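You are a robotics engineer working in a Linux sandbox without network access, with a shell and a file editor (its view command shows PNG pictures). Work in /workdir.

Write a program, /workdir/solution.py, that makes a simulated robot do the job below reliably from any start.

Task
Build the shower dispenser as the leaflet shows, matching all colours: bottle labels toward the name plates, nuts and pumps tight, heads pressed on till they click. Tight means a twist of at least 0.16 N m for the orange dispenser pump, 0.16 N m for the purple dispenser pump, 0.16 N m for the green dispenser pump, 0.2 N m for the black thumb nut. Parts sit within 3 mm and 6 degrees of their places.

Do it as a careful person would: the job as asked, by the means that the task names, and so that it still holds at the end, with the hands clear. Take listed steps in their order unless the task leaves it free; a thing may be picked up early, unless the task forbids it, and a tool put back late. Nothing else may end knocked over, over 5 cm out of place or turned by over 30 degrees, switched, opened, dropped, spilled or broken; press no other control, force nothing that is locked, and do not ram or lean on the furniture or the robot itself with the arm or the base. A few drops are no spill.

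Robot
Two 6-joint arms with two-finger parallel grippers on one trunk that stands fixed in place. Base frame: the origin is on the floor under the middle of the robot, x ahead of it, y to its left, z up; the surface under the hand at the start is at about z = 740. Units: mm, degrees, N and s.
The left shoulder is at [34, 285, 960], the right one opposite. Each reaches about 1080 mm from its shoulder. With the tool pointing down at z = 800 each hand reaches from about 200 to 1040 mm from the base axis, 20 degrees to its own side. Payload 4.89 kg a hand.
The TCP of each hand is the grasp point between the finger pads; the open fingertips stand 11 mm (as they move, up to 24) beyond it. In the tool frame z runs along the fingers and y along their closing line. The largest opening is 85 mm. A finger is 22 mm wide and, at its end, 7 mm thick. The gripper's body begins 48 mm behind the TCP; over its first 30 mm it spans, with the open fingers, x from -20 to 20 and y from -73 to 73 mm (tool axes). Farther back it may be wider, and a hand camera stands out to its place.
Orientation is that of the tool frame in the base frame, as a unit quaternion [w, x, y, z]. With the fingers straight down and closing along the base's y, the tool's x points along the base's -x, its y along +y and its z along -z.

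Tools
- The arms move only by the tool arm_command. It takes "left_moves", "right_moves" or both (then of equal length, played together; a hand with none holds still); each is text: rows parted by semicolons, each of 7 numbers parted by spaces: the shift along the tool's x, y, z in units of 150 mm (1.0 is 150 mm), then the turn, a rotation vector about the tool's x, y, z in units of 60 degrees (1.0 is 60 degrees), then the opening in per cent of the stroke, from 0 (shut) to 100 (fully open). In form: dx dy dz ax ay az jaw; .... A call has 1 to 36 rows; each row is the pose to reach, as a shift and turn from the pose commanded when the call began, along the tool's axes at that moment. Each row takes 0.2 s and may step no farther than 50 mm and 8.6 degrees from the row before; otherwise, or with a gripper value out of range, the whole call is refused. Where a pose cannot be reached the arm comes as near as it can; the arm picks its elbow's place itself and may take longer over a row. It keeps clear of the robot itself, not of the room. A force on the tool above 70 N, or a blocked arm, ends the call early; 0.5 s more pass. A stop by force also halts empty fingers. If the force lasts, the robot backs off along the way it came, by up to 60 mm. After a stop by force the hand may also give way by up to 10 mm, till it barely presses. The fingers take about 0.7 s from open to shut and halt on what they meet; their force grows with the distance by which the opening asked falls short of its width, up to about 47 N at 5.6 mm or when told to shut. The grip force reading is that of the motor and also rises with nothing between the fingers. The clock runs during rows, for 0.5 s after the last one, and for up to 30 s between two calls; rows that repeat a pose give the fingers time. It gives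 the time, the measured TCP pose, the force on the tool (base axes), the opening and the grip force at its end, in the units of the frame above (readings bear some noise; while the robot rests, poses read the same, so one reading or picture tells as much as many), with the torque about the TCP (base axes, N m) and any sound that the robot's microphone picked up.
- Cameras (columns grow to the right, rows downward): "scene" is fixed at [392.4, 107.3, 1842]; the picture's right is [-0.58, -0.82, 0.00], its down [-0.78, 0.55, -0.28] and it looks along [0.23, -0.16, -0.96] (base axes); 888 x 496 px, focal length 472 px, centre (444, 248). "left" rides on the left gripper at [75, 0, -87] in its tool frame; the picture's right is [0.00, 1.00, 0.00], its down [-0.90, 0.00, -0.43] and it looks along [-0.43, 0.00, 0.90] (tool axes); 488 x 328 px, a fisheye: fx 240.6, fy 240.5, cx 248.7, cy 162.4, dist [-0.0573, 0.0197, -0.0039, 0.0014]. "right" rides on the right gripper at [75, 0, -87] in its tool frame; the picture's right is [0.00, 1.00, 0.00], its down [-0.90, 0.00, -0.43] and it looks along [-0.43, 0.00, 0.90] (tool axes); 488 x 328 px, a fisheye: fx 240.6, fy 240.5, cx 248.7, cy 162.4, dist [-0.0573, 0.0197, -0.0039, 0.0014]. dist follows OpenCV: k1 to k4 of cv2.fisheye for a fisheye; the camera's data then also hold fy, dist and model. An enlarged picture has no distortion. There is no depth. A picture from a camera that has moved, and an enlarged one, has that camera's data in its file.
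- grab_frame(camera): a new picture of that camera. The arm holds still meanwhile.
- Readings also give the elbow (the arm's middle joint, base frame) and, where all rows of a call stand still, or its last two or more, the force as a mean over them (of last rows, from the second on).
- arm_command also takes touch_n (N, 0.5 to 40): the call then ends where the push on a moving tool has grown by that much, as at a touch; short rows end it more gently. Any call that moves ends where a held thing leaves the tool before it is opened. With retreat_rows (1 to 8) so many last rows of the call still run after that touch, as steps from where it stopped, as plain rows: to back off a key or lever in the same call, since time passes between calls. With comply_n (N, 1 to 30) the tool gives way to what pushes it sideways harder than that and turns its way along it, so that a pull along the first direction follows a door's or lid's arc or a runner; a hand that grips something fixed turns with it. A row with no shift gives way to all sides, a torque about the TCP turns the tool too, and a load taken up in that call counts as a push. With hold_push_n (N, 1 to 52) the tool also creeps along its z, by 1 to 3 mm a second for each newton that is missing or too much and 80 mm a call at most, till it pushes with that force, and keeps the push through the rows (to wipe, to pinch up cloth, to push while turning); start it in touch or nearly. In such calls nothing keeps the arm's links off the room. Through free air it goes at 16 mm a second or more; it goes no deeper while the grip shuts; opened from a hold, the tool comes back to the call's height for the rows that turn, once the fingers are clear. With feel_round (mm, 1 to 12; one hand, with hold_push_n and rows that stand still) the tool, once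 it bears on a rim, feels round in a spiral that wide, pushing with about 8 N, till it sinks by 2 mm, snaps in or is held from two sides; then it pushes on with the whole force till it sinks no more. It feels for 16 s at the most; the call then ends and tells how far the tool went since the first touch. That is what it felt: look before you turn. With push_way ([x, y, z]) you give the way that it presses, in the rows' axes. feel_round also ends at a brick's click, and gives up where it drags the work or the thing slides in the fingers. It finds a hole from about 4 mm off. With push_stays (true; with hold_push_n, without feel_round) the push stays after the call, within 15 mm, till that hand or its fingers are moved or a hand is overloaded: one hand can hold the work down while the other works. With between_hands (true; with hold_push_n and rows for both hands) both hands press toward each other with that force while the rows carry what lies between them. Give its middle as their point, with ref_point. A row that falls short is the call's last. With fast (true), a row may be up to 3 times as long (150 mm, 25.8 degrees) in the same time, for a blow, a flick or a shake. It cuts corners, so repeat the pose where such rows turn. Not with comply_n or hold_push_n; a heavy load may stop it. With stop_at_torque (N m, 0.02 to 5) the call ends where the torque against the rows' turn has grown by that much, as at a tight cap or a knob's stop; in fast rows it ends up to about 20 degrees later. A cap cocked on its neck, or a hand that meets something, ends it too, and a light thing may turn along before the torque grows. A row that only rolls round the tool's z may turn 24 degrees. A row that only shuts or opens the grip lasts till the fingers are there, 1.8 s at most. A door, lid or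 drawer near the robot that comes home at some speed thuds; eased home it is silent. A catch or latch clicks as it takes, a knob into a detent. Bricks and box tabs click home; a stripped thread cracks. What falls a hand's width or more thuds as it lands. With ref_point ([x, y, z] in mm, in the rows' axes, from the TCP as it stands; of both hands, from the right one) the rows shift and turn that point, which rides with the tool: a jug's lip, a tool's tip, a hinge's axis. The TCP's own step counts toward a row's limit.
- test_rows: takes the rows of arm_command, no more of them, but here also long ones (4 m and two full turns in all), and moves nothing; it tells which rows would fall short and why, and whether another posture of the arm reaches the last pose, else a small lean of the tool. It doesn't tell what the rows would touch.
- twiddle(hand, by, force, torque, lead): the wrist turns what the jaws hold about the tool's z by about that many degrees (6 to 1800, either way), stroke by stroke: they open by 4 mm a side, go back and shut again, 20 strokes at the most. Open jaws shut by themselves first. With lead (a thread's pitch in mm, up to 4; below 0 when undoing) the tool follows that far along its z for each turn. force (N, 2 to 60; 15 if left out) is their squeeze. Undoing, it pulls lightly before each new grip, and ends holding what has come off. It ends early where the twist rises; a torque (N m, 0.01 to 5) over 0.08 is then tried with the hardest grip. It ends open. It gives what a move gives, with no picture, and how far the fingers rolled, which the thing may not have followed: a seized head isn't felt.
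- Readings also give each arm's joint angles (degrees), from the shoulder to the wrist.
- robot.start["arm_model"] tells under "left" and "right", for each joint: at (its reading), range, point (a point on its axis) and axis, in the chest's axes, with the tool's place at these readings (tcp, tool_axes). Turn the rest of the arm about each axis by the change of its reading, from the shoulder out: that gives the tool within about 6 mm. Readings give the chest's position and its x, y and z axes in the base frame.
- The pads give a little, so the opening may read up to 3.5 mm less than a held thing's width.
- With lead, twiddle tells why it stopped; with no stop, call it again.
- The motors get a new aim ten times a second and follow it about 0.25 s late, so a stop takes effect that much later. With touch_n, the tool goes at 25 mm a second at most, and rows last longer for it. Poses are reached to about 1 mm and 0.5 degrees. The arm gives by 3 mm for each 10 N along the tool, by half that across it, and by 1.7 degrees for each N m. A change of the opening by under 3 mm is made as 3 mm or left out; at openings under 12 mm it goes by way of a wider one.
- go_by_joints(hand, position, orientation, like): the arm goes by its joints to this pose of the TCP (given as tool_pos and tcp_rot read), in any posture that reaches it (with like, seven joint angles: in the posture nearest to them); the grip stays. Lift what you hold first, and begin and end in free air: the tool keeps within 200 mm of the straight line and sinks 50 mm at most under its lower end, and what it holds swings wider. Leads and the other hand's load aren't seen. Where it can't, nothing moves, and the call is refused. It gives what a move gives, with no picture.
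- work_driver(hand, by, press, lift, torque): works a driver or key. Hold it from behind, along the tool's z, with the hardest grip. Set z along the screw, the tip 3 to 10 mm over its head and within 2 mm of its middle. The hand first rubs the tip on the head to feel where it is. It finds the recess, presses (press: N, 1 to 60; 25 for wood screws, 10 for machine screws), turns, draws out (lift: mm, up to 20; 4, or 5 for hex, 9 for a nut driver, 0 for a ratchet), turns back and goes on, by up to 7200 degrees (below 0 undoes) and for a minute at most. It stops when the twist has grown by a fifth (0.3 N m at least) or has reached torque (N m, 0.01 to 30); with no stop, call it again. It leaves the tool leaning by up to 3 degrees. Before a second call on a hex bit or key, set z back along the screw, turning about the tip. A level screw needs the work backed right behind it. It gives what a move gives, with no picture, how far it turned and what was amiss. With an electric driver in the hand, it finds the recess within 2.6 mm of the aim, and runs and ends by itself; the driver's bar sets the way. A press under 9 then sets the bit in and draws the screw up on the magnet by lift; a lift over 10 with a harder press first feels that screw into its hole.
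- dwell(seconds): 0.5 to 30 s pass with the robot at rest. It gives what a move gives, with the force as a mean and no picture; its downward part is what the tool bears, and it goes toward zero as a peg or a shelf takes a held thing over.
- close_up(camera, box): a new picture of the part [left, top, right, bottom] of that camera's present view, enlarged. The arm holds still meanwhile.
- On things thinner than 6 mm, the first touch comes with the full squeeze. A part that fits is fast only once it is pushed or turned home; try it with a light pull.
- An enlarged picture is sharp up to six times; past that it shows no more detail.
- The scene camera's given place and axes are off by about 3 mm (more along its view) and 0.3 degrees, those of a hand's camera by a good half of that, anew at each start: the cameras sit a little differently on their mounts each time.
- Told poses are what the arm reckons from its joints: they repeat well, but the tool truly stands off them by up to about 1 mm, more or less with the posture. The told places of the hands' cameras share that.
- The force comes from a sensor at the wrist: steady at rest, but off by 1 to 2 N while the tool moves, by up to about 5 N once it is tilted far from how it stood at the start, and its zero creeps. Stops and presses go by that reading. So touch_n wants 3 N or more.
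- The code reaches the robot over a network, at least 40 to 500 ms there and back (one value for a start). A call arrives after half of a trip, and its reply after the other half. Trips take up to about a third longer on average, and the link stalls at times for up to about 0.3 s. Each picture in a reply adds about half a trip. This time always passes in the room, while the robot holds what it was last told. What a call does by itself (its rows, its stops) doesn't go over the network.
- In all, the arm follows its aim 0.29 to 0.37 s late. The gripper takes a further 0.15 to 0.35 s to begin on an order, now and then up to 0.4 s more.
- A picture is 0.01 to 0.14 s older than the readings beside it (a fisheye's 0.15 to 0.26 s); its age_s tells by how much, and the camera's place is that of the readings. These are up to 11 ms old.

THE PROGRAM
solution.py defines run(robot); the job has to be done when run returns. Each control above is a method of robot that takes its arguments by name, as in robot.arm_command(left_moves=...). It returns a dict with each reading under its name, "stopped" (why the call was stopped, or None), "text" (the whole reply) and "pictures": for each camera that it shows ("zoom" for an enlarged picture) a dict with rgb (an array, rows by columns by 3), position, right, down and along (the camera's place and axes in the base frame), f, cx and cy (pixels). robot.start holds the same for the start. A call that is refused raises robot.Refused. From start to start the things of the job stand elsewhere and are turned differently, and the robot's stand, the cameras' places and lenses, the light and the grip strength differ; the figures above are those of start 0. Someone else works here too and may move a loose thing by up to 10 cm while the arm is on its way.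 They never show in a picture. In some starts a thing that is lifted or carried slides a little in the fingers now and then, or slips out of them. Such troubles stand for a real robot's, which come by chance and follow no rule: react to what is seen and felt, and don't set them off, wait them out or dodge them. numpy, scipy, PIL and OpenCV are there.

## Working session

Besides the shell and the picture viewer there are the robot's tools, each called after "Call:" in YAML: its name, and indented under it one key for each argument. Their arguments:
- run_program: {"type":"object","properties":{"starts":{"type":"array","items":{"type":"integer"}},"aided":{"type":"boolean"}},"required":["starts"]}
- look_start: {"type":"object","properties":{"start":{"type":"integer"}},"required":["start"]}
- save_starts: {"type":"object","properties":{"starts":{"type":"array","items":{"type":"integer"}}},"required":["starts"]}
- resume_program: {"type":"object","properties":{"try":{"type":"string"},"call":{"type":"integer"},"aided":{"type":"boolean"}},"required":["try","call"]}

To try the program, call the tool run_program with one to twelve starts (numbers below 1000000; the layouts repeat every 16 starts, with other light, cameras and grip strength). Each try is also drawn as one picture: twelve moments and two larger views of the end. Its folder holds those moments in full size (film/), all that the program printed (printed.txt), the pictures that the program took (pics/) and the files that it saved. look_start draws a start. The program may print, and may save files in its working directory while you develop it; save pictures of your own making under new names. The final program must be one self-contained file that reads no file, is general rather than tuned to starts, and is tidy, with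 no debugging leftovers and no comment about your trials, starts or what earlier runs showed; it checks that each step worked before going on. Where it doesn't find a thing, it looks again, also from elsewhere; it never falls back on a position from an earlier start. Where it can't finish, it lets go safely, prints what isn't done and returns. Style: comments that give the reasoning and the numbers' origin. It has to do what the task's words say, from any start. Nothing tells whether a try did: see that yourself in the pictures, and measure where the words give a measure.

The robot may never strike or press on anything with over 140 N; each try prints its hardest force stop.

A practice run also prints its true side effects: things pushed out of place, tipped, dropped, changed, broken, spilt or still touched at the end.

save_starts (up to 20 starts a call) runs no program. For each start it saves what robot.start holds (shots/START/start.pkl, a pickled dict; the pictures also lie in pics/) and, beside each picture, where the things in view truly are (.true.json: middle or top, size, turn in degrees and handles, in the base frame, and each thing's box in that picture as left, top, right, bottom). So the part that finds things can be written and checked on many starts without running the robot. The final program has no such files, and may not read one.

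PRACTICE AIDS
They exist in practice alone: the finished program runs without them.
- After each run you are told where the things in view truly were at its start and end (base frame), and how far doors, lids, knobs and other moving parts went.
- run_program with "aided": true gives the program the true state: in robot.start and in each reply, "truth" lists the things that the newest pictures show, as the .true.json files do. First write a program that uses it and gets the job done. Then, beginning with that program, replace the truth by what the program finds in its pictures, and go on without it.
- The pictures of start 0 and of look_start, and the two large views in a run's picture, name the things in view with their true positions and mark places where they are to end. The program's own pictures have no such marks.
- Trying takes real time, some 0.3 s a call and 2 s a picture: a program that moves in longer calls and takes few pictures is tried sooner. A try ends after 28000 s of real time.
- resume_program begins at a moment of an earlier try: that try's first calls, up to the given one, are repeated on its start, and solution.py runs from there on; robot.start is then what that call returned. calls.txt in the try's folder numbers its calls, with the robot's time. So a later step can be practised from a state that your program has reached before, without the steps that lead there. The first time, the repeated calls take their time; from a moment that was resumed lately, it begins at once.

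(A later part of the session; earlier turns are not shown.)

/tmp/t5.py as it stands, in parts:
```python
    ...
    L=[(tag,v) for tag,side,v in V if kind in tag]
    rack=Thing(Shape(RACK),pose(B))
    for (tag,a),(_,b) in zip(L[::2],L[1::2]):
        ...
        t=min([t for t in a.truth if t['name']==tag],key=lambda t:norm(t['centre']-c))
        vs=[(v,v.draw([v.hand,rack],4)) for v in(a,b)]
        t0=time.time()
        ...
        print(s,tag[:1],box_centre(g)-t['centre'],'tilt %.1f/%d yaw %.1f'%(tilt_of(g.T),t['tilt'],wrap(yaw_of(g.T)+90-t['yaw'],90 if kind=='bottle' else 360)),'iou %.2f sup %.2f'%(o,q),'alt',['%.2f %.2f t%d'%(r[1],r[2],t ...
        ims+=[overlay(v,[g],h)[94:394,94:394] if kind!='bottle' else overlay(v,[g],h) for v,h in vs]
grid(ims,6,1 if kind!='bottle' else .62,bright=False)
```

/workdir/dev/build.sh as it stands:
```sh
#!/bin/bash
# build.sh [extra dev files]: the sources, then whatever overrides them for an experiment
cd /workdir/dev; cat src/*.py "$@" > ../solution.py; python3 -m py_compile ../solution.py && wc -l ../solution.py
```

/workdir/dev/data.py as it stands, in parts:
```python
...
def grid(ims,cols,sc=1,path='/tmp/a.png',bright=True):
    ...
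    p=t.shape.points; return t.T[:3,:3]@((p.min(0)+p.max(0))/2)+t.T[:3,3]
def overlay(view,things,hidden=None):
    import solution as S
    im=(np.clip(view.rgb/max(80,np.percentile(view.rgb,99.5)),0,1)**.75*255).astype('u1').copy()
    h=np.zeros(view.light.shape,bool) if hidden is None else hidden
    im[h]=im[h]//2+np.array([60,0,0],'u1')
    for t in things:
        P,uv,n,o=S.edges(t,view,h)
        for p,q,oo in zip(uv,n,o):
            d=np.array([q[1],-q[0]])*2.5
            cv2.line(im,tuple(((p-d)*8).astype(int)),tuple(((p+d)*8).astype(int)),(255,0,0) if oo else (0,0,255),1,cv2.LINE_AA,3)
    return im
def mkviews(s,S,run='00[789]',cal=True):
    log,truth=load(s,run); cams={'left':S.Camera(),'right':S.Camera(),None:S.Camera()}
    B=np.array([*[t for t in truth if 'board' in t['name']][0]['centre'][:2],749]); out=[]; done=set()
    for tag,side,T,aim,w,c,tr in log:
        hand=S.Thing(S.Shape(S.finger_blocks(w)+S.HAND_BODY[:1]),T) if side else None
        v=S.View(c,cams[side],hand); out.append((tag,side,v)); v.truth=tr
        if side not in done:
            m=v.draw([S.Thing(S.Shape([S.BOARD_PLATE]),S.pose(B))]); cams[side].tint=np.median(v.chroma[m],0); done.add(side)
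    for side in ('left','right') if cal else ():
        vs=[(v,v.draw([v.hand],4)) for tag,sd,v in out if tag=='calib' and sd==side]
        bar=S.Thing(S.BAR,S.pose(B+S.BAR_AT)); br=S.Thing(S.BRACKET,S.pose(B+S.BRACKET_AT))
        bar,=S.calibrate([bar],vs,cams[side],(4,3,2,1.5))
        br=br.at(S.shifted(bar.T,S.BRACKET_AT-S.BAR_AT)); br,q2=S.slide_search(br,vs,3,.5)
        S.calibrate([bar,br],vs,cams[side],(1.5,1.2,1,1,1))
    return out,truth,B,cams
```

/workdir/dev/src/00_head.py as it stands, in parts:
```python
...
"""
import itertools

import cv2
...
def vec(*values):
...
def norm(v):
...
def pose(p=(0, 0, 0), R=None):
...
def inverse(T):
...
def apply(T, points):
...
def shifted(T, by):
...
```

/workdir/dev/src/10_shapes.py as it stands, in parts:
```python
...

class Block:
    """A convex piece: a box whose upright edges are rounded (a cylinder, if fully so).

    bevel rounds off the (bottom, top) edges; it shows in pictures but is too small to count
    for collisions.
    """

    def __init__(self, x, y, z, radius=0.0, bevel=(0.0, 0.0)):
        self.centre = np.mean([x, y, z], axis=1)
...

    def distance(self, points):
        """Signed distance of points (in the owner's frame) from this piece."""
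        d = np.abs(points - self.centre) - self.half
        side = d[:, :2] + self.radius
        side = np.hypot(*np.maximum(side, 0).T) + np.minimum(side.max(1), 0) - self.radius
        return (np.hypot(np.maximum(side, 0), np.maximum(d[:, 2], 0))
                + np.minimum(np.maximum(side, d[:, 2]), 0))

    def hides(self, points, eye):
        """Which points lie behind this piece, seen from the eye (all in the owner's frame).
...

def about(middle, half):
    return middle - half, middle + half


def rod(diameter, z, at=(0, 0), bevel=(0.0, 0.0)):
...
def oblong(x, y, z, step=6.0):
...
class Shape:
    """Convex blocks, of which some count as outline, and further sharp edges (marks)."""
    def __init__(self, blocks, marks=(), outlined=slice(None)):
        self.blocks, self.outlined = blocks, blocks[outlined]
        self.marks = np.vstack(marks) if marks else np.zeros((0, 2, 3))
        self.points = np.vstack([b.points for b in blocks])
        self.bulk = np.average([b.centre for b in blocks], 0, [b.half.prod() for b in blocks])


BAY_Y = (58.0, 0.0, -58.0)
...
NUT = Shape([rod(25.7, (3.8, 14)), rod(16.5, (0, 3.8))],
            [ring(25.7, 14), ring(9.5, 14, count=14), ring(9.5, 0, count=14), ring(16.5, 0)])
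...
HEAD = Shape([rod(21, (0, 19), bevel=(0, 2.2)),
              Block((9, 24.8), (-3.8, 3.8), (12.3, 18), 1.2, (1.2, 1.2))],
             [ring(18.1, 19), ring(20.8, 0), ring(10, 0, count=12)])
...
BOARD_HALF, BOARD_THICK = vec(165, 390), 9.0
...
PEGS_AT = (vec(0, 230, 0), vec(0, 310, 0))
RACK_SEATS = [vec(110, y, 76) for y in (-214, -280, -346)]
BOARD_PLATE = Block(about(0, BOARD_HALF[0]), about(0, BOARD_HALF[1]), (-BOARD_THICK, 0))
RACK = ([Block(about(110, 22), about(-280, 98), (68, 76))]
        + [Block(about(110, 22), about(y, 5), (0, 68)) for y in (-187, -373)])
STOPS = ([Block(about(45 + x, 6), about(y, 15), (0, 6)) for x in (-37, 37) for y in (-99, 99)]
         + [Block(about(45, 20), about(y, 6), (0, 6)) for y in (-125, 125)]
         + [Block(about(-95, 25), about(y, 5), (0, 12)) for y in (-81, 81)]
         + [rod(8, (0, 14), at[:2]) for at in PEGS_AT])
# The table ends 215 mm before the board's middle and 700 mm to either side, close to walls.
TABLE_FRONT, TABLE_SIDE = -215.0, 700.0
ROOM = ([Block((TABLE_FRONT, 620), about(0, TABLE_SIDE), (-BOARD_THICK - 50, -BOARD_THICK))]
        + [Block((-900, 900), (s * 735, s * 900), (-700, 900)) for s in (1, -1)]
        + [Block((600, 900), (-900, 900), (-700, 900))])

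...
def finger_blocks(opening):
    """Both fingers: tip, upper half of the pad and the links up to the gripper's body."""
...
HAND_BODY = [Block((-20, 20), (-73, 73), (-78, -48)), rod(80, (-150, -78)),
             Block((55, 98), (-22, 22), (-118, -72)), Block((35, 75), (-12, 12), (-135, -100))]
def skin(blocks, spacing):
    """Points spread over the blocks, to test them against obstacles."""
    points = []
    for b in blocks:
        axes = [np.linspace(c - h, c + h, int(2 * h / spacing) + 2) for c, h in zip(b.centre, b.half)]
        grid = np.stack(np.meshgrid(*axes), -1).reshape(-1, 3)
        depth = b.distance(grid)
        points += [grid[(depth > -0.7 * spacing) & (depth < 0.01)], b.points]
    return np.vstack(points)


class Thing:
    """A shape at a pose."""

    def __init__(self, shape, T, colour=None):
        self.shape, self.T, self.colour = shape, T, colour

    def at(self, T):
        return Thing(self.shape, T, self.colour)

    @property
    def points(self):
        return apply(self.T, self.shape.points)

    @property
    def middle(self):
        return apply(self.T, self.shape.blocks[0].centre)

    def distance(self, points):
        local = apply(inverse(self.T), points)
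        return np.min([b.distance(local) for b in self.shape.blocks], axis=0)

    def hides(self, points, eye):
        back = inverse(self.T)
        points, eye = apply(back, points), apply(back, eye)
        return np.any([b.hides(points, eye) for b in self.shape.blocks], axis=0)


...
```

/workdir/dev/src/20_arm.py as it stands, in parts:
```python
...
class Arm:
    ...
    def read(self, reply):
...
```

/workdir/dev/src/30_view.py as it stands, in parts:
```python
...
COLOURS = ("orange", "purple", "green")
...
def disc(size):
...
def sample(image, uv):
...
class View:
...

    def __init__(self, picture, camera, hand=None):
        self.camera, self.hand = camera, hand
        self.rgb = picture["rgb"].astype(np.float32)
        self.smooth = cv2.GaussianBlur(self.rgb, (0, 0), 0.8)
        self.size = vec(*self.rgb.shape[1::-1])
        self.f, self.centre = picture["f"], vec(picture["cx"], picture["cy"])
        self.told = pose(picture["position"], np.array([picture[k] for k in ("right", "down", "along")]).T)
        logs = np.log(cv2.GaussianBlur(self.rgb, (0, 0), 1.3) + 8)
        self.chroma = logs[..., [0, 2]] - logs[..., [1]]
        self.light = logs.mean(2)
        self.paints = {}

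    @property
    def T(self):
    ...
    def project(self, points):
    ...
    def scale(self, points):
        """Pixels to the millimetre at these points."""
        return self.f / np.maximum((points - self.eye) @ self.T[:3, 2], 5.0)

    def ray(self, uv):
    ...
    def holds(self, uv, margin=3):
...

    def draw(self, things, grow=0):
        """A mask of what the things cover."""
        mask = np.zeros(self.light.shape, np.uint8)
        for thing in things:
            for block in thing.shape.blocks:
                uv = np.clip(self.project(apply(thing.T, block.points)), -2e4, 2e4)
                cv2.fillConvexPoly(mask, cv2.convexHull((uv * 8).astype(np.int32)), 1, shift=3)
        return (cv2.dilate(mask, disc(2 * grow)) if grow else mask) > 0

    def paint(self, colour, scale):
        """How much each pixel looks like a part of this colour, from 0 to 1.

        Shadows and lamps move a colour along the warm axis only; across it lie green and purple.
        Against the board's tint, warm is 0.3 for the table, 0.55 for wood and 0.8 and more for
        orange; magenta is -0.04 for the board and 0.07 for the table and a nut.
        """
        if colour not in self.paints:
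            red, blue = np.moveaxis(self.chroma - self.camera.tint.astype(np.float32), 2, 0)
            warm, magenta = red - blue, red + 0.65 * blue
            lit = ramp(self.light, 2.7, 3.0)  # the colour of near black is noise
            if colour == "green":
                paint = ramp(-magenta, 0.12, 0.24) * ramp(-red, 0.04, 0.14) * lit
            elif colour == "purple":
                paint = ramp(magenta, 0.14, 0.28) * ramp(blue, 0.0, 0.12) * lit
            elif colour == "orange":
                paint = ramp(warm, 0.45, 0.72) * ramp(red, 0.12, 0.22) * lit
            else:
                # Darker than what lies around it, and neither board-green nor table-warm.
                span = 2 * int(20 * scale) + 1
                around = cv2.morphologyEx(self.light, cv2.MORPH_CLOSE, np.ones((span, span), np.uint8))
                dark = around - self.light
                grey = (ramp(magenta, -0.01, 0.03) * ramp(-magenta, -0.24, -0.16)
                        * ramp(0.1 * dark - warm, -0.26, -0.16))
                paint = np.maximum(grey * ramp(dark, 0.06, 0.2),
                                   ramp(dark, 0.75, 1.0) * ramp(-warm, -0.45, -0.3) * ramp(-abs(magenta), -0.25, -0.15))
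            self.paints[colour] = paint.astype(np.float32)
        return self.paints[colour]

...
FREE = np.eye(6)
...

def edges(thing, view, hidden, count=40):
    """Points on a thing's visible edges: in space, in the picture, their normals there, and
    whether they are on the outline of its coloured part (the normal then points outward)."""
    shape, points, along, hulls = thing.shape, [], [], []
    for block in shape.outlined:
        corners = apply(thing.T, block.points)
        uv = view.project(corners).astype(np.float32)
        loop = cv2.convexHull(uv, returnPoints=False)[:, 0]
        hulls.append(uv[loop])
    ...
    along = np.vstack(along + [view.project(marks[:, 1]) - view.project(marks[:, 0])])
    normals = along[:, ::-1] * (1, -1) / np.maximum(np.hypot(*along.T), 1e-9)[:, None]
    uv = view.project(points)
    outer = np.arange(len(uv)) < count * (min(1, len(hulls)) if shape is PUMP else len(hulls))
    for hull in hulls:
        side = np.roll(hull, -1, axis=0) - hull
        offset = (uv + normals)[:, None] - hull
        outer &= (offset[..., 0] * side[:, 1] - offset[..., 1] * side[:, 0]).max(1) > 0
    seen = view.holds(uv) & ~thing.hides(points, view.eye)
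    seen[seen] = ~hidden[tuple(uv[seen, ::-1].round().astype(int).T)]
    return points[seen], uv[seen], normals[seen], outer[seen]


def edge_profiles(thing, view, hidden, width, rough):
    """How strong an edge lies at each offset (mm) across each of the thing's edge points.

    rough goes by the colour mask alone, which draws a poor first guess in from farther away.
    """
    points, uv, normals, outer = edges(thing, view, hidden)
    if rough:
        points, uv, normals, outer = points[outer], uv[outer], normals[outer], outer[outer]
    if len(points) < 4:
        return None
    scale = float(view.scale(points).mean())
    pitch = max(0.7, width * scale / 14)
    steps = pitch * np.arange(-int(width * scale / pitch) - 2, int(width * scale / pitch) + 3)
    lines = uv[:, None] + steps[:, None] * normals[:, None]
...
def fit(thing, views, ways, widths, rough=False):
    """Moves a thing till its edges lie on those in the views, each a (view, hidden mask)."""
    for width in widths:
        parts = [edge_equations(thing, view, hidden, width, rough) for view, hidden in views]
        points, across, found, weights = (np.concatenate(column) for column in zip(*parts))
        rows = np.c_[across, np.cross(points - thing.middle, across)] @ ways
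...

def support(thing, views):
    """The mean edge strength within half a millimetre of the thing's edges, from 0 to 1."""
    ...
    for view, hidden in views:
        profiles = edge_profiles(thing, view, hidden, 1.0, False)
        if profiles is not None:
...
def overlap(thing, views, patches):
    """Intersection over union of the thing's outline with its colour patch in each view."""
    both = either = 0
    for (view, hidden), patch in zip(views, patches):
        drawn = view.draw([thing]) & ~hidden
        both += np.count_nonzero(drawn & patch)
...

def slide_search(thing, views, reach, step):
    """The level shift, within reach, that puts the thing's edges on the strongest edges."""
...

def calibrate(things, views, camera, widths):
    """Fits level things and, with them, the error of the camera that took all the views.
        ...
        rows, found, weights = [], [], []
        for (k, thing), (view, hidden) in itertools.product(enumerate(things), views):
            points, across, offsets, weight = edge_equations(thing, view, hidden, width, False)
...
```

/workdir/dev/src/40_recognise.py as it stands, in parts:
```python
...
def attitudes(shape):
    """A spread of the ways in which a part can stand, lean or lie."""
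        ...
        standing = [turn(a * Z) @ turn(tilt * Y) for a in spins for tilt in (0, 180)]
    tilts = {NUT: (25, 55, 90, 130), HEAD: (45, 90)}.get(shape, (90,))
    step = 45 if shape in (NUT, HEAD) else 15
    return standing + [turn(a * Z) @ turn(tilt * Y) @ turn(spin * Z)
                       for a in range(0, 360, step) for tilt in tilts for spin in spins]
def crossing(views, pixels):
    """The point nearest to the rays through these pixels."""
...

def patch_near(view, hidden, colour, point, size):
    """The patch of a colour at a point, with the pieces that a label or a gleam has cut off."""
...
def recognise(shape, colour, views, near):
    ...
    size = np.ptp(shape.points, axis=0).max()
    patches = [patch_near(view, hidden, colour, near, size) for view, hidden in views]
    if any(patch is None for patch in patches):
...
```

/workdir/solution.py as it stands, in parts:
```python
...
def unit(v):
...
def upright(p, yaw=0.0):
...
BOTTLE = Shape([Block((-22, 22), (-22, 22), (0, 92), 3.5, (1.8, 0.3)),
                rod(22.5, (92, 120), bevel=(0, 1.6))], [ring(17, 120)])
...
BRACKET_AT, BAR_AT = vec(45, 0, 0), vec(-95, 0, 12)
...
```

View /tmp/a.png

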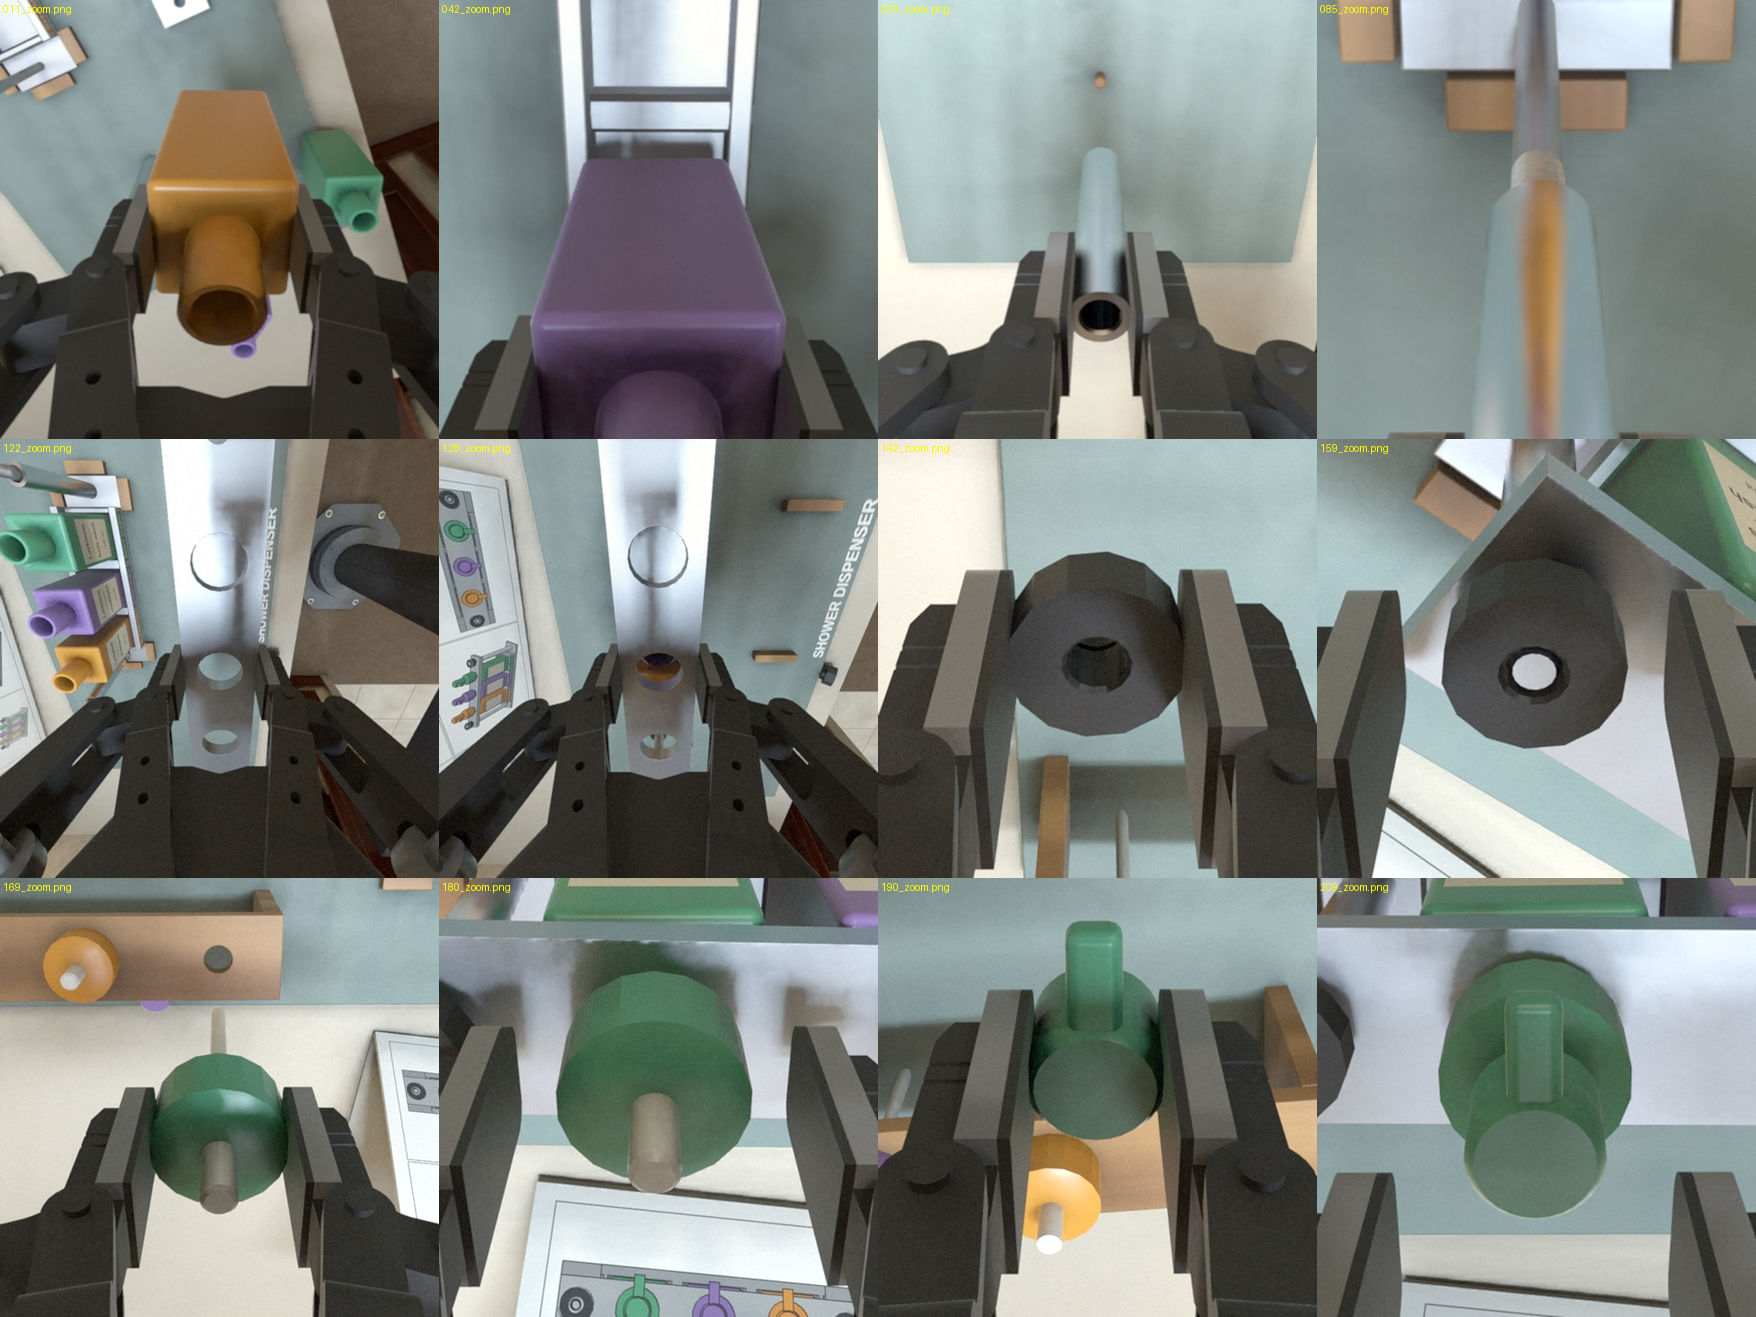

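```bash
cd /workdir/dev && python3 - <<'EOF'
p='src/10_shapes.py'; s=open(p).read()
a=s.index('class Block:'); 
s=s[:a]+'''def box_distance(points, half, radius):
    """Signed distance of points from a centred box whose upright edges are rounded."""
    d = np.abs(points) - half
    x, y, z = d[..., 0] + radius, d[..., 1] + radius, d[..., 2]
    side = np.hypot(np.maximum(x, 0), np.maximum(y, 0)) + np.minimum(np.maximum(x, y), 0) - radius
    return np.hypot(np.maximum(side, 0), np.maximum(z, 0)) + np.minimum(np.maximum(side, z), 0)


'''+s[a:]
a=s.index('    def distance(self, points):\n        """Signed'); b=s.index('def about(')
s=s[:a]+'''    def entry(self, eye, rays):
        """After how many ray lengths each ray enters this piece; infinite if it misses.

        Eye and rays are in the owner's frame. The piece is shrunk a little, so that it does not
        hide its own edges.
        """
        start, half = eye - self.centre, self.half - self.slack
        rays = np.where(np.abs(rays) < 1e-9, 1e-9, rays)
        a, b = (-half - start) / rays, (half - start) / rays
        enter, leave = np.minimum(a, b).max(1), np.maximum(a, b).min(1)
        if self.radius >= self.half[0]:
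            square = (rays[:, :2] ** 2).sum(1)
            mid = -(rays[:, :2] @ start[:2]) / square
            root = np.sqrt(np.maximum(mid ** 2 - (start[:2] @ start[:2] - half[0] ** 2) / square, 0))
            enter, leave = np.maximum(enter, mid - root), np.minimum(leave, mid + root)
        return np.where(leave > np.maximum(enter, 0), enter, np.inf)


'''+s[b:]
s=s.replace("depth = b.distance(grid)","depth = box_distance(grid - b.centre, b.half, b.radius)")
a=s.index('    def distance(self, points):\n        local')
s=s[:a]+'''    def entry(self, eye, rays):
        eye, rays = apply(inverse(self.T), eye), rays @ self.T[:3, :3]
        return np.min([b.entry(eye, rays) for b in self.shape.blocks], axis=0)


'''
s=s.replace('''    @property
    def middle(self):
        return apply(self.T, self.shape.blocks[0].centre)
''','''    @property
    def middle(self):
        return apply(self.T, self.shape.bulk)
''')
s=s.replace("""        self.bulk = np.average([b.centre for b in blocks], 0, [b.half.prod() for b in blocks])
""","""        self.bulk = np.average([b.centre for b in blocks], 0, [b.half.prod() for b in blocks])
        self.radius = np.linalg.norm(self.points - self.bulk, axis=1).max()
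""")
s=s.replace("""RACK = ([Block(about(110, 22), about(-280, 98), (68, 76))]
        + [Block(about(110, 22), about(y, 5), (0, 68)) for y in (-187, -373)])
STOPS = ([Block(about(45 + x, 6), about(y, 15), (0, 6)) for x in (-37, 37) for y in (-99, 99)]
         + [Block(about(45, 20), about(y, 6), (0, 6)) for y in (-125, 125)]
         + [Block(about(-95, 25), about(y, 5), (0, 12)) for y in (-81, 81)]
         + [rod(8, (0, 14), at[:2]) for at in PEGS_AT])""","""WOODWORK = Shape([Block(about(110, 22), about(-280, 98), (68, 76))]  # the rack for the pumps
                 + [Block(about(110, 22), about(y, 5), (0, 68)) for y in (-187, -373)]
                 + [Block(about(45 + x, 6), about(y, 15), (0, 6))  # the stops round the bracket
                    for x in (-37, 37) for y in (-99, 99)]
                 + [Block(about(45, 20), about(y, 6), (0, 6)) for y in (-125, 125)]
                 + [Block(about(-95, 25), about(y, 5), (0, 12)) for y in (-81, 81)]  # under the bar
                 + [rod(8, (0, 14), at[:2]) for at in PEGS_AT])""")
s=s.replace("""BOARD_PLATE = Block(about(0, BOARD_HALF[0]), about(0, BOARD_HALF[1]), (-BOARD_THICK, 0))
""","""BOARD = Shape([Block(about(0, BOARD_HALF[0]), about(0, BOARD_HALF[1]), (-BOARD_THICK, 0))],
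              [oblong(about(0, BOARD_HALF[0]), about(0, BOARD_HALF[1]), 0, 15.0)], outlined=slice(0))
""")
s=s.replace("""ROOM = ([Block((TABLE_FRONT, 620), about(0, TABLE_SIDE), (-BOARD_THICK - 50, -BOARD_THICK))]
        + [Block((-900, 900), (s * 735, s * 900), (-700, 900)) for s in (1, -1)]
        + [Block((600, 900), (-900, 900), (-700, 900))])""","""TABLE = Shape([Block((TABLE_FRONT, 620), about(0, TABLE_SIDE), (-BOARD_THICK - 100, -BOARD_THICK))])
WALLS = Shape([Block((-900, 900), (s * 735, s * 900), (-700, 900)) for s in (1, -1)]
              + [Block((600, 900), (-900, 900), (-700, 900))])""")
open(p,'w').write(s)

p='src/30_view.py'; s=open(p).read()
s=s.replace('''        self.paints = {}

''','''        self.paints, self.tones = {}, {}
        self.depth = np.full(self.light.shape, np.inf, np.float32)

    def behind(self, things):
        """This view with the hand and these things standing in it, where they may hide others."""
        view, cell = copy.copy(self), 4
        u, v = np.meshgrid(*(np.arange((cell - 1) / 2, n, cell) for n in self.size))
        rays = np.c_[(np.c_[u.ravel(), v.ravel()] - self.centre) / self.f, np.ones(u.size)] @ self.T[:3, :3].T
        depth = np.full(len(rays), np.inf)
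        for thing in [*things, *self.hand]:
            uv = self.project(thing.points)
            if (uv.max(0) > 0).all() and (uv.min(0) < self.size).all():
                depth = np.minimum(depth, thing.entry(self.eye, rays))
        depth = cv2.erode(np.minimum(depth, 1e6).reshape(u.shape).astype(np.float32), disc(3))
        view.depth = cv2.resize(depth, self.light.shape[::-1], interpolation=cv2.INTER_NEAREST)
        return view

''')
s=s.replace("def __init__(self, picture, camera, hand=None):","def __init__(self, picture, camera, hand=()):")
s=s.replace('''        return self.f / np.maximum((points - self.eye) @ self.T[:3, 2], 5.0)
''','''        return self.f / np.maximum(self.distance(points), 5.0)

    def distance(self, points):
        return (points - self.eye) @ self.T[:3, 2]
''')
s=s.replace('''    def draw(self, things, grow=0):''','''    def shows(self, points):
        """Which points are in the picture, and not behind anything."""
        uv = self.project(points)
        seen = self.holds(uv)
        u, v = uv[seen].round().astype(int).T
        seen[seen] = self.distance(points[seen]) < self.depth[v, u] + 4
        return seen

    def hidden(self, point):
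        """A mask of what stands nearer than a point."""
        return self.depth < self.distance(point) - 4

    def tone(self, blur):
        """The blurred logarithm of the picture: differences in it don't depend on the light."""
        blur = round(max(blur, 0.8), 1)
        if blur not in self.tones:
            self.tones[blur] = cv2.GaussianBlur(np.log(self.rgb + 20), (0, 0), blur)
        return self.tones[blur]

    def draw(self, things, grow=0):''')
s=s.replace("view, hidden, count","view, count").replace("view, hidden, width","view, width").replace("edges(thing, view, hidden)","edges(thing, view)").replace("for view, hidden in views","for view in views").replace("(view, hidden) in itertools","view in itertools").replace("view, hidden, 1.0","view, 1.0")
s=s.replace('''    seen = view.holds(uv) & ~thing.hides(points, view.eye)
    seen[seen] = ~hidden[tuple(uv[seen, ::-1].round().astype(int).T)]
''','''    seen = view.shows(points) & (thing.entry(view.eye, points - view.eye) > 1)
''')
s=s.replace("those in the views, each a (view, hidden mask).","those in the views.")
s=s.replace('''    for (view, hidden), patch in zip(views, patches):
        drawn = view.draw([thing]) & ~hidden''','''    for view, patch in zip(views, patches):
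        drawn = view.draw([thing]) & ~view.hidden(thing.middle)''')
a=s.index('def slide_search'); b=s.index('def calibrate')
s=s[:a]+'''def slide(thing, views, reach, step):
    """The shift, within a reach along x, y and z, that puts a thing's edges on the strongest
    edges of the views. Gives the shifted thing and that strength."""
    spans = [step * np.arange(-int(r / step), int(r / step) + 1) for r in reach]
    shifts = np.stack(np.meshgrid(*spans), -1).reshape(-1, 3)
    total, count = np.zeros(len(shifts)), 0
    for view in views:
        points, _, normals, _ = edges(thing, view)
        if len(points) == 0:
            continue
        blur = max(0.8, 0.4 * step * float(view.scale(thing.middle)))
        uv, tone = view.project(points[None] + shifts[:, None]), view.tone(round(blur))
        slope = np.linalg.norm(sample(tone, uv + blur * normals) - sample(tone, uv - blur * normals), axis=2)
        total += (slope / (slope + 0.15) * view.holds(uv)).sum(1)
        count += len(points)
    return thing.at(shifted(thing.T, shifts[total.argmax()])), total.max() / max(count, 1)


'''+s[b:]
s=s.replace('''        blur = round(max(blur, 0.8), 1)
''','')
open(p,'w').write(s)
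p='src/00_head.py'; s=open(p).read()
s=s.replace("import itertools\n","import copy\nimport functools\nimport heapq\nimport itertools\n")
open(p,'w').write(s)

p='src/40_recognise.py'; s=open(p).read()
s=s.replace("""    tilts = {NUT: (25, 55, 90, 130), HEAD: (45, 90)}.get(shape, (90,))
    step = 45 if shape in (NUT, HEAD) else 15
""","""    tilts = {NUT: (20, 40, 60, 90, 135), HEAD: (45, 90)}.get(shape, (90,))
    step = 45 if shape is HEAD else 15
""")
a=s.index('def patch_near')
s=s[:a]+'''def patch_near(view, colour, point, size):
    """The patch of a colour at a point, with the pieces that a label or a gleam has cut off."""
    scale, uv = float(view.scale(point)), view.project(point)
    blobs = [b for b in view.blobs(colour, scale, view.hidden(point)) if norm(b[0] - uv) < size * scale]
    if not blobs:
        return None
    main = max(blobs, key=lambda b: b[1] / (1 + (norm(b[0] - uv) / (0.5 * size * scale)) ** 2))[2]
    near = cv2.dilate(main.astype(np.uint8), disc(6 * scale)) > 0
    return np.any([mask for _, _, mask in blobs if (mask & near).any()], axis=0)


def recognise(shape, colour, views, near):
    """The pose of a part near a point, from two or more views, and how well it fits (0 to 1)."""
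    patches = [patch_near(view, colour, near, shape.radius + 20) for view in views]
    if any(patch is None for patch in patches):
        return None, 0.0
    middle = crossing(views, [np.argwhere(p).mean(0)[::-1] for p in patches])
    guesses = [Thing(shape, pose(middle - R @ shape.bulk, R), colour) for R in attitudes(shape)]
    if colour in COLOURS:
        guesses.sort(key=lambda guess: -overlap(guess, views, patches))
        wide = 0.15 * shape.radius + 2
        guesses = [fit(g, views, FREE, wide * vec(1, 1, 0.7, 0.5), rough=True) for g in guesses[:16]]
    else:
        slid = sorted((slide(guess, views, (4.5, 4.5, 9), 1.5) for guess in guesses), key=lambda s: -s[1])
        guesses = [guess for guess, _ in slid[:16]]
    results = []
    for guess in guesses:
        guess = fit(guess, views, FREE, (3, 3, 2, 2, 1.5, 1.2, 1, 1))
        results.append((guess, overlap(guess, views, patches), support(guess, views)))
    return results
'''
open(p,'w').write(s)

s=open('data.py').read()
s=s.replace("def overlay(view,things,hidden=None):","def overlay(view,things):").replace("h=np.zeros(view.light.shape,bool) if hidden is None else hidden","h=view.hidden(things[0].middle)").replace("S.edges(t,view,h)","S.edges(t,view)")
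s=s.replace("hand=S.Thing(S.Shape(S.finger_blocks(w)+S.HAND_BODY[:1]),T) if side else None","hand=[S.Thing(S.Shape(S.finger_blocks(w)+S.HAND_BODY[:1]),T)] if side else []").replace("S.Shape([S.BOARD_PLATE])","S.BOARD").replace("(v,v.draw([v.hand],4))","v.behind([])").replace("S.slide_search(br,vs,3,.5)","S.slide(br,vs,(3,3,0),.5)")
open('data.py','w').write(s)
s=open('/tmp/t5.py').read()
s=s.replace("Thing(Shape(RACK),pose(B))","Thing(WOODWORK,pose(B))").replace("(v,v.draw([v.hand,rack],4))","v.behind([rack,Thing(BOARD,pose(B))])").replace("overlay(v,[g],h)","overlay(v,[g])").replace("for v,h in vs","for v in vs")
open('/tmp/t5.py','w').write(s)
EOF
./build.sh; python3 /tmp/t5.py head 0 5 8 9 13 | cut -c1-120;  python3 /tmp/t5.py nut 0 5 8 9 13
```

```text
860 ../solution.py
0 o [ 0.1 -0.6  0.2] tilt 0.6/0 yaw 0.8 iou 0.96 sup 0.66 alt ['0.85 0.43 t178', '0.84 0.43 t83'] 0.5s
0 g [ 0.4  0.5 -1.1] tilt 0.7/0 yaw 0.6 iou 0.97 sup 0.67 alt ['0.86 0.51 t21', '0.83 0.43 t91'] 0.5s
5 o [ 0.2  0.7 -0. ] tilt 0.6/0 yaw 0.2 iou 0.96 sup 0.73 alt ['0.84 0.56 t22', '0.76 0.50 t92'] 0.5s
5 p [-0.5  0.1  0.6] tilt 0.4/0 yaw -0.4 iou 0.96 sup 0.68 alt ['0.83 0.54 t24', '0.85 0.51 t93'] 0.5s
5 g [-0.6  1.1  0.7] tilt 0.6/0 yaw -0.1 iou 0.97 sup 0.66 alt ['0.87 0.48 t88', '0.84 0.42 t75'] 0.5s
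8 o [ 0.4  0.4 -1.7] tilt 0.3/0 yaw -0.2 iou 0.94 sup 0.71 alt ['0.87 0.53 t84', '0.87 0.53 t84'] 0.5s
8 p [ 0.1  0.3 -0.3] tilt 1.5/0 yaw 0.9 iou 0.92 sup 0.62 alt ['0.61 0.35 t41', '0.56 0.33 t25'] 0.5s
8 g [ 0.4  0.  -1.5] tilt 1.1/0 yaw -0.1 iou 0.96 sup 0.67 alt ['0.85 0.52 t84', '0.88 0.47 t175'] 0.5s
9 o [-0.6  1.1 -0. ] tilt 0.6/0 yaw 0.3 iou 0.93 sup 0.73 alt ['0.79 0.55 t24', '0.84 0.52 t81'] 0.5s
9 p [-0.3  0.2 -0. ] tilt 39.0/39 yaw -4.7 iou 0.96 sup 0.67 alt ['0.85 0.54 t38', '0.81 0.46 t89'] 0.6s
9 g [-0.9  0.7  0.2] tilt 0.8/0 yaw -0.2 iou 0.98 sup 0.66 alt ['0.85 0.51 t18', '0.85 0.47 t83'] 0.5s
13 o [ 0.1 -0.7  2.2] tilt 0.2/0 yaw 0.1 iou 0.92 sup 0.67 alt ['0.84 0.48 t177', '0.84 0.46 t86'] 0.5s
13 p [ 0.5 -0.2  2.5] tilt 0.3/0 yaw -0.6 iou 0.97 sup 0.66 alt ['0.87 0.49 t90', '0.87 0.49 t90'] 0.5s
13 g [ 0.4 -0.4  1.4] tilt 90.0/90 yaw 74.3 iou 0.82 sup 0.66 alt ['0.68 0.50 t73', '0.75 0.47 t74'] 0.5s
0 b [-0.4 -0.1 -2. ] tilt 54.6/55 yaw -136.8 iou 0.74 sup 0.66 alt ['0.73 0.56 t19', '0.74 0.56 t17'] 2.1s
0 b [ 0.5 -0.1 -1.5] tilt 1.2/0 yaw -40.0 iou 0.80 sup 0.63 alt ['0.65 0.42 t35', '0.33 0.46 t56'] 1.9s
5 b [ 0.1 -0.4 -1.1] tilt 90.3/90 yaw -3.2 iou 0.76 sup 0.66 alt ['0.73 0.48 t84', '0.81 0.42 t29'] 2.0s
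5 b [-0.1  0.4  0.1] tilt 0.2/0 yaw 3.7 iou 0.84 sup 0.65 alt ['0.69 0.41 t31', '0.38 0.48 t57'] 2.0s
8 b [ 0.4  0.8 -2.8] tilt 0.3/0 yaw -79.6 iou 0.83 sup 0.67 alt ['0.20 0.42 t20'] 2.0s
8 b [-0.2 -0.  -1.8] tilt 90.1/90 yaw -178.3 iou 0.80 sup 0.68 alt ['0.72 0.56 t56', '0.73 0.56 t53'] 2.2s
9 b [ 0.1  0.1 -1.5] tilt 0.3/0 yaw -120.2 iou 0.85 sup 0.65 alt ['0.64 0.43 t37', '0.61 0.43 t39'] 2.0s
9 b [-0.7  0.4 -0.4] tilt 0.2/0 yaw 102.6 iou 0.84 sup 0.68 alt ['0.69 0.47 t32', '0.69 0.47 t33'] 2.0s
13 b [ 0.3 -0.  -2.1] tilt 0.1/0 yaw -3.0 iou 0.79 sup 0.64 alt [] 2.0s
13 b [ 0.3 -0.4  2. ] tilt 0.2/0 yaw -126.0 iou 0.82 sup 0.68 alt ['0.60 0.40 t47', '0.53 0.43 t54'] 2.1s
```

```bash
cd /workdir/dev && sed -i 's/ramp(-red, 0.04, 0.14)/ramp(-red, -0.1, 0.0)/' src/30_view.py && ./build.sh && cat > /tmp/t8.py <<'EOF'
import sys,time; sys.path.insert(0,'/workdir/dev')
from data import *; import solution as S
from solution import *
np.set_printoptions(precision=2,suppress=True,linewidth=200)
ims=[];pl=[]
for s in (0,5,8,9):
    V,truth,B,cams=mkviews(s,S)
    L=[(tag,v) for tag,side,v in V if 'bottle' in tag]
    for (tag,a),(_,b) in zip(L[::2],L[1::2]):
        t=[t for t in a.truth if t['name']==tag][0]
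        vs=[v.behind([]) for v in(a,b)]
        R=recognise(BOTTLE,tag.split()[0],vs,vec(*t['centre'])); R.sort(key=lambda r:-(r[1]*.5+r[2])); g=R[0][0]
        for v in vs:
            for k in range(4):
                T=g.T@upright((0,0,0),90*k)
                y,z=np.meshgrid(np.arange(-22,22,.5),np.arange(92,0,-.5))
                P=apply(T,np.stack([0*y+22,y,z],-1))
                c=unit(v.eye-P[92,44])@T[:3,0]
                if c<.08: continue
                im=sample(v.rgb,v.project(P)); im=(np.clip(im/max(80,np.percentile(v.rgb,99.5)),0,1)**.75*255).astype('u1')
                cv2.putText(im,'%.2f'%c,(2,12),0,.4,(255,255,255)); ims.append(im)
    v=[v for tag,side,v in V if tag=='calib'][0]
    y,z=np.meshgrid(np.arange(100,-100,-.25),np.arange(30,-5,-.25))
    pl.append(sample(v.rgb,v.project(B+BRACKET_AT+np.stack([0*y-30,y,z],-1))))
grid(ims,18,1,'/tmp/a.png',False); grid(pl,2,1,'/tmp/b.png')
A=cv2.imread('/tmp/a.png');Bm=cv2.imread('/tmp/b.png');w=min(A.shape[1],Bm.shape[1]);cv2.imwrite('/tmp/a.png',np.vstack([A[:,:w],Bm[:,:w]]))
EOF
python3 /tmp/t8.py
```

```text
860 ../solution.py
```

View /tmp/a.png

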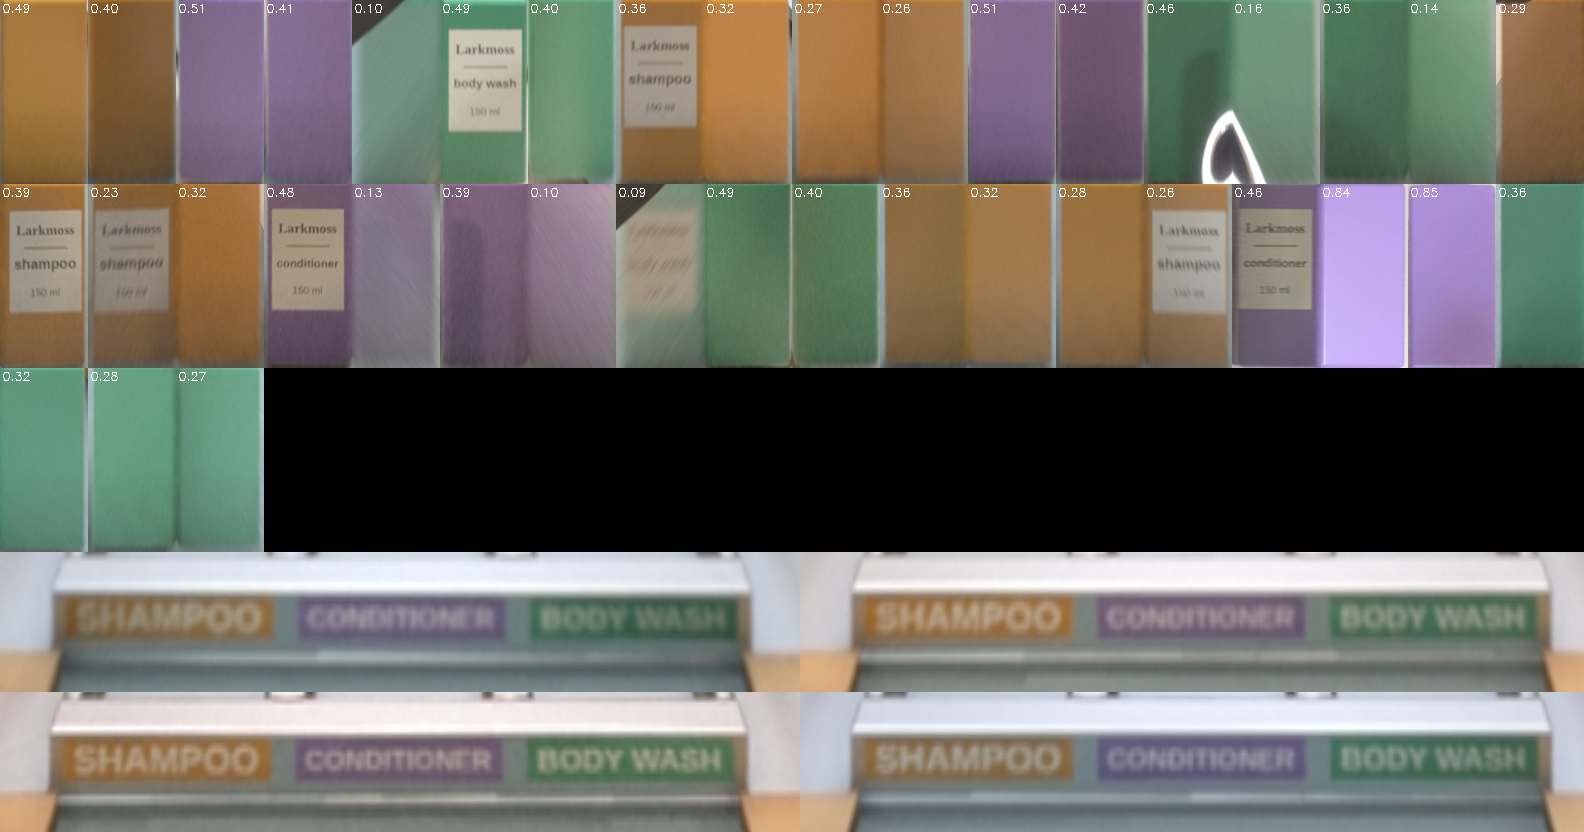

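```bash
cd /workdir && cat dev/e4.py; cut -c1-330 runs/006_start0/printed.txt | head -60; sed -n 1,200p dev/x0.py | grep -n "def extra" -A6
```

```text
def run(robot):
    b=Bot(robot); h='right'; t0=time.time(); b.yaw={'right':90}
    pick(b,h,(544,-446),749+24+3,0,26,safe=940)
    b.zoom(h,b.pose(h)[0]+[0,0,-15],60)
    over(b,h,(680,-194),905,0)
    r=b.go(h,[680,-194,880],down(0),touch_n=4); tr(b,h,'nut')
    r=b.call('twiddle',hand=h,by=720,force=15,torque=0.28,lead=1.25); b.say(h,'tw'); tr(b,h,'nut')
    for i in range(3):
        r=b.call('twiddle',hand=h,by=1800,force=15,torque=0.28,lead=1.25); b.say(h,'tw'); tr(b,h,'nut')
        if 'twist' in r['text']: break
    print(time.time()-t0)
    b.zoom(h,[680,-194,865],60)
    p,R=b.pose(h); b.go(h,p+[0,0,60]); b.go(h,R=down(0)); b.yaw[h]=0
    pick(b,h,(745,-304),825+23+3,0,33,safe=990)
    b.zoom(h,b.pose(h)[0]+[0,0,-35],110)
    over(b,h,(680,-148),975,0)
    r=b.go(h,[680,-148,885],down(0),touch_n=4); tr(b,h,'green dispenser pump')
    for i in range(3):
        r=b.call('twiddle',hand=h,by=720,force=15,torque=0.22,lead=3); b.say(h,'tw'); tr(b,h,'green dispenser pump')
        if 'twist' in r['text']: break
    b.zoom(h,[680,-148,875],70)
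    p,R=b.pose(h); b.go(h,p+[0,0,60]); b.go(h,R=down(0)); b.yaw[h]=0
    pick(b,h,(612.7+4.8,-343.3),749+24+4,-5,21,safe=960)
    b.zoom(h,b.pose(h)[0]+[0,0,-10],60)
    over(b,h,(680,-148),930,0)
    r=b.go(h,[680,-148,900],down(0),touch_n=4); tr(b,h,'green pump head')
    for f in (10,20,30,40):
        r=b.go(h,hold=6,hold_push_n=f); tr(b,h,'green pump head')
    let(b,h,21); tr(b,h,'green'); b.zoom(h,[680,-148,885],70)
    print(time.time()-t0)
6 grip 182.3 [544.3, -446.4, 775.4] yaw -0.0 F [-0.1, -0.4, 0.0] Tz 0.03 w 26.0 47.0 
13 go 193.1 [679.8, -194.2, 890.7] yaw -0.0 F [1.2, 0.5, 0.5] Tz 0.03 w 26.0 46.3 
   T black thumb nut [463.0, 23.0, 752.0] 31.0 55 [734.0, 769.0]
   T black thumb nut [680.0, -194.0, 871.0] 134.0 0 [864.0, 878.0]
15 tw 246.5 [679.9, -194.3, 888.6] yaw 0.5 F [0.2, 0.1, 0.0] Tz 0.01 w 38.9 0.0 ['fingers rolled: 720.0', 'strokes: 6']
   T black thumb nut [463.0, 23.0, 751.0] 31.0 54 [734.0, 769.0]
   T black thumb nut [680.0, -194.0, 869.0] 135.0 0 [862.0, 876.0]
17 tw 313.0 [679.1, -194.3, 885.6] yaw -139.4 F [0.7, -0.4, -0.1] Tz 0.01 w 38.9 0.1 ['fingers rolled: 1040.0', 'strokes: 7']
   T black thumb nut [463.0, 23.0, 751.0] 31.0 53 [734.0, 769.0]
   T black thumb nut [680.0, -194.0, 865.0] 175.0 0 [858.0, 872.0]
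19 tw 362.2 [679.2, -193.9, 885.4] yaw 37.3 F [0.6, 0.3, -0.1] Tz 0.0 w 38.4 0.0 ['fingers rolled: 410.0', 'strokes: 5', 'stopped: the twist at the wrist rose to the torque asked for']
   T black thumb nut [463.0, 23.0, 751.0] 31.0 53 [734.0, 769.0]
   T black thumb nut [679.0, -194.0, 864.0] 121.0 0 [857.0, 871.0]
380.57434701919556
29 grip 374.4 [745.5, -304.5, 851.1] yaw -0.2 F [0.3, -0.5, 0.2] Tz 0.01 w 32.8 46.8 
36 go 385.1 [680.4, -147.7, 894.6] yaw -0.2 F [0.8, 0.0, 0.5] Tz 0.04 w 32.8 47.4 
   T green dispenser pump [679.0, -148.0, 852.0] -90.0 0 [802.0, 902.0]
38 tw 447.6 [679.6, -148.4, 889.8] yaw 1.1 F [0.2, 0.1, -0.6] Tz 0.01 w 48.7 0.0 ['fingers rolled: 686.0', 'strokes: 7', 'stopped: the twist at the wrist rose to the torque asked for']
   T green dispenser pump [680.0, -148.0, 846.0] -89.0 0 [796.0, 896.0]
48 grip 459.3 [618.0, -342.9, 777.3] yaw -5.0 F [0.1, 0.4, 0.0] Tz 0.01 w 20.8 46.9 
55 go 469.6 [679.8, -148.3, 921.5] yaw 0.1 F [-0.5, -0.4, -0.3] Tz 0.02 w 20.8 46.6 
   T green pump head [672.0, -148.0, 903.0] -90.0 1 [893.0, 912.0]
57 go 471.9 [680.4, -147.9, 921.0] yaw 0.1 F [-1.5, -2.1, 9.5] Tz 0.03 w 20.8 46.7 
   T green pump head [672.0, -148.0, 902.0] -90.0 1 [892.0, 912.0]
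59 go 474.1 [680.7, -147.8, 919.8] yaw 0.1 F [-2.5, -3.2, 19.3] Tz 0.04 w 20.8 46.6 
   T green pump head [673.0, -148.0, 901.0] -90.0 1 [891.0, 911.0]
61 go 476.3 [680.5, -147.8, 914.8] yaw 0.1 F [-2.8, -1.7, 29.5] Tz 0.02 w 20.8 46.9 ['heard: snap']
   T green pump head [673.0, -148.0, 896.0] -90.0 0 [887.0, 906.0]
63 go 478.5 [681.6, -147.9, 905.2] yaw 0.1 F [-4.8, -1.7, 38.9] Tz 0.02 w 20.8 47.4 
   T green pump head [673.0, -148.0, 896.0] -90.0 0 [887.0, 906.0]
   T green dispenser bottle [680.0, -148.0, 814.0] -89.0 0 [754.0, 874.0]
   T green dispenser pump [680.0, -148.0, 846.0] -89.0 0 [796.0, 896.0]
   T green pump head [673.0, -148.0, 897.0] -90.0 0 [887.0, 906.0]
619.0225994586945
59:def extra(r): return [l for l in r['text'].split('\n') if not l.startswith(('left_','right_','chest','clock','left j','right j','stopped in row'))]
60-def turn(b,h,yaw):
61-    p,R=b.pose(h); y0=getattr(b,'yaw',{}).get(h,0); b.yaw=getattr(b,'yaw',{}); b.yaw[h]=yaw
62-    for y in np.linspace(y0,yaw,int(abs(yaw-y0)//120)+2)[1:]: b.go(h,p,down(y),astep=8)
63-def tr(b,cam='scene',key=''):
64-    r=b.call('grab_frame',camera=cam)
65-    for t in r.get('truth',[]):
```

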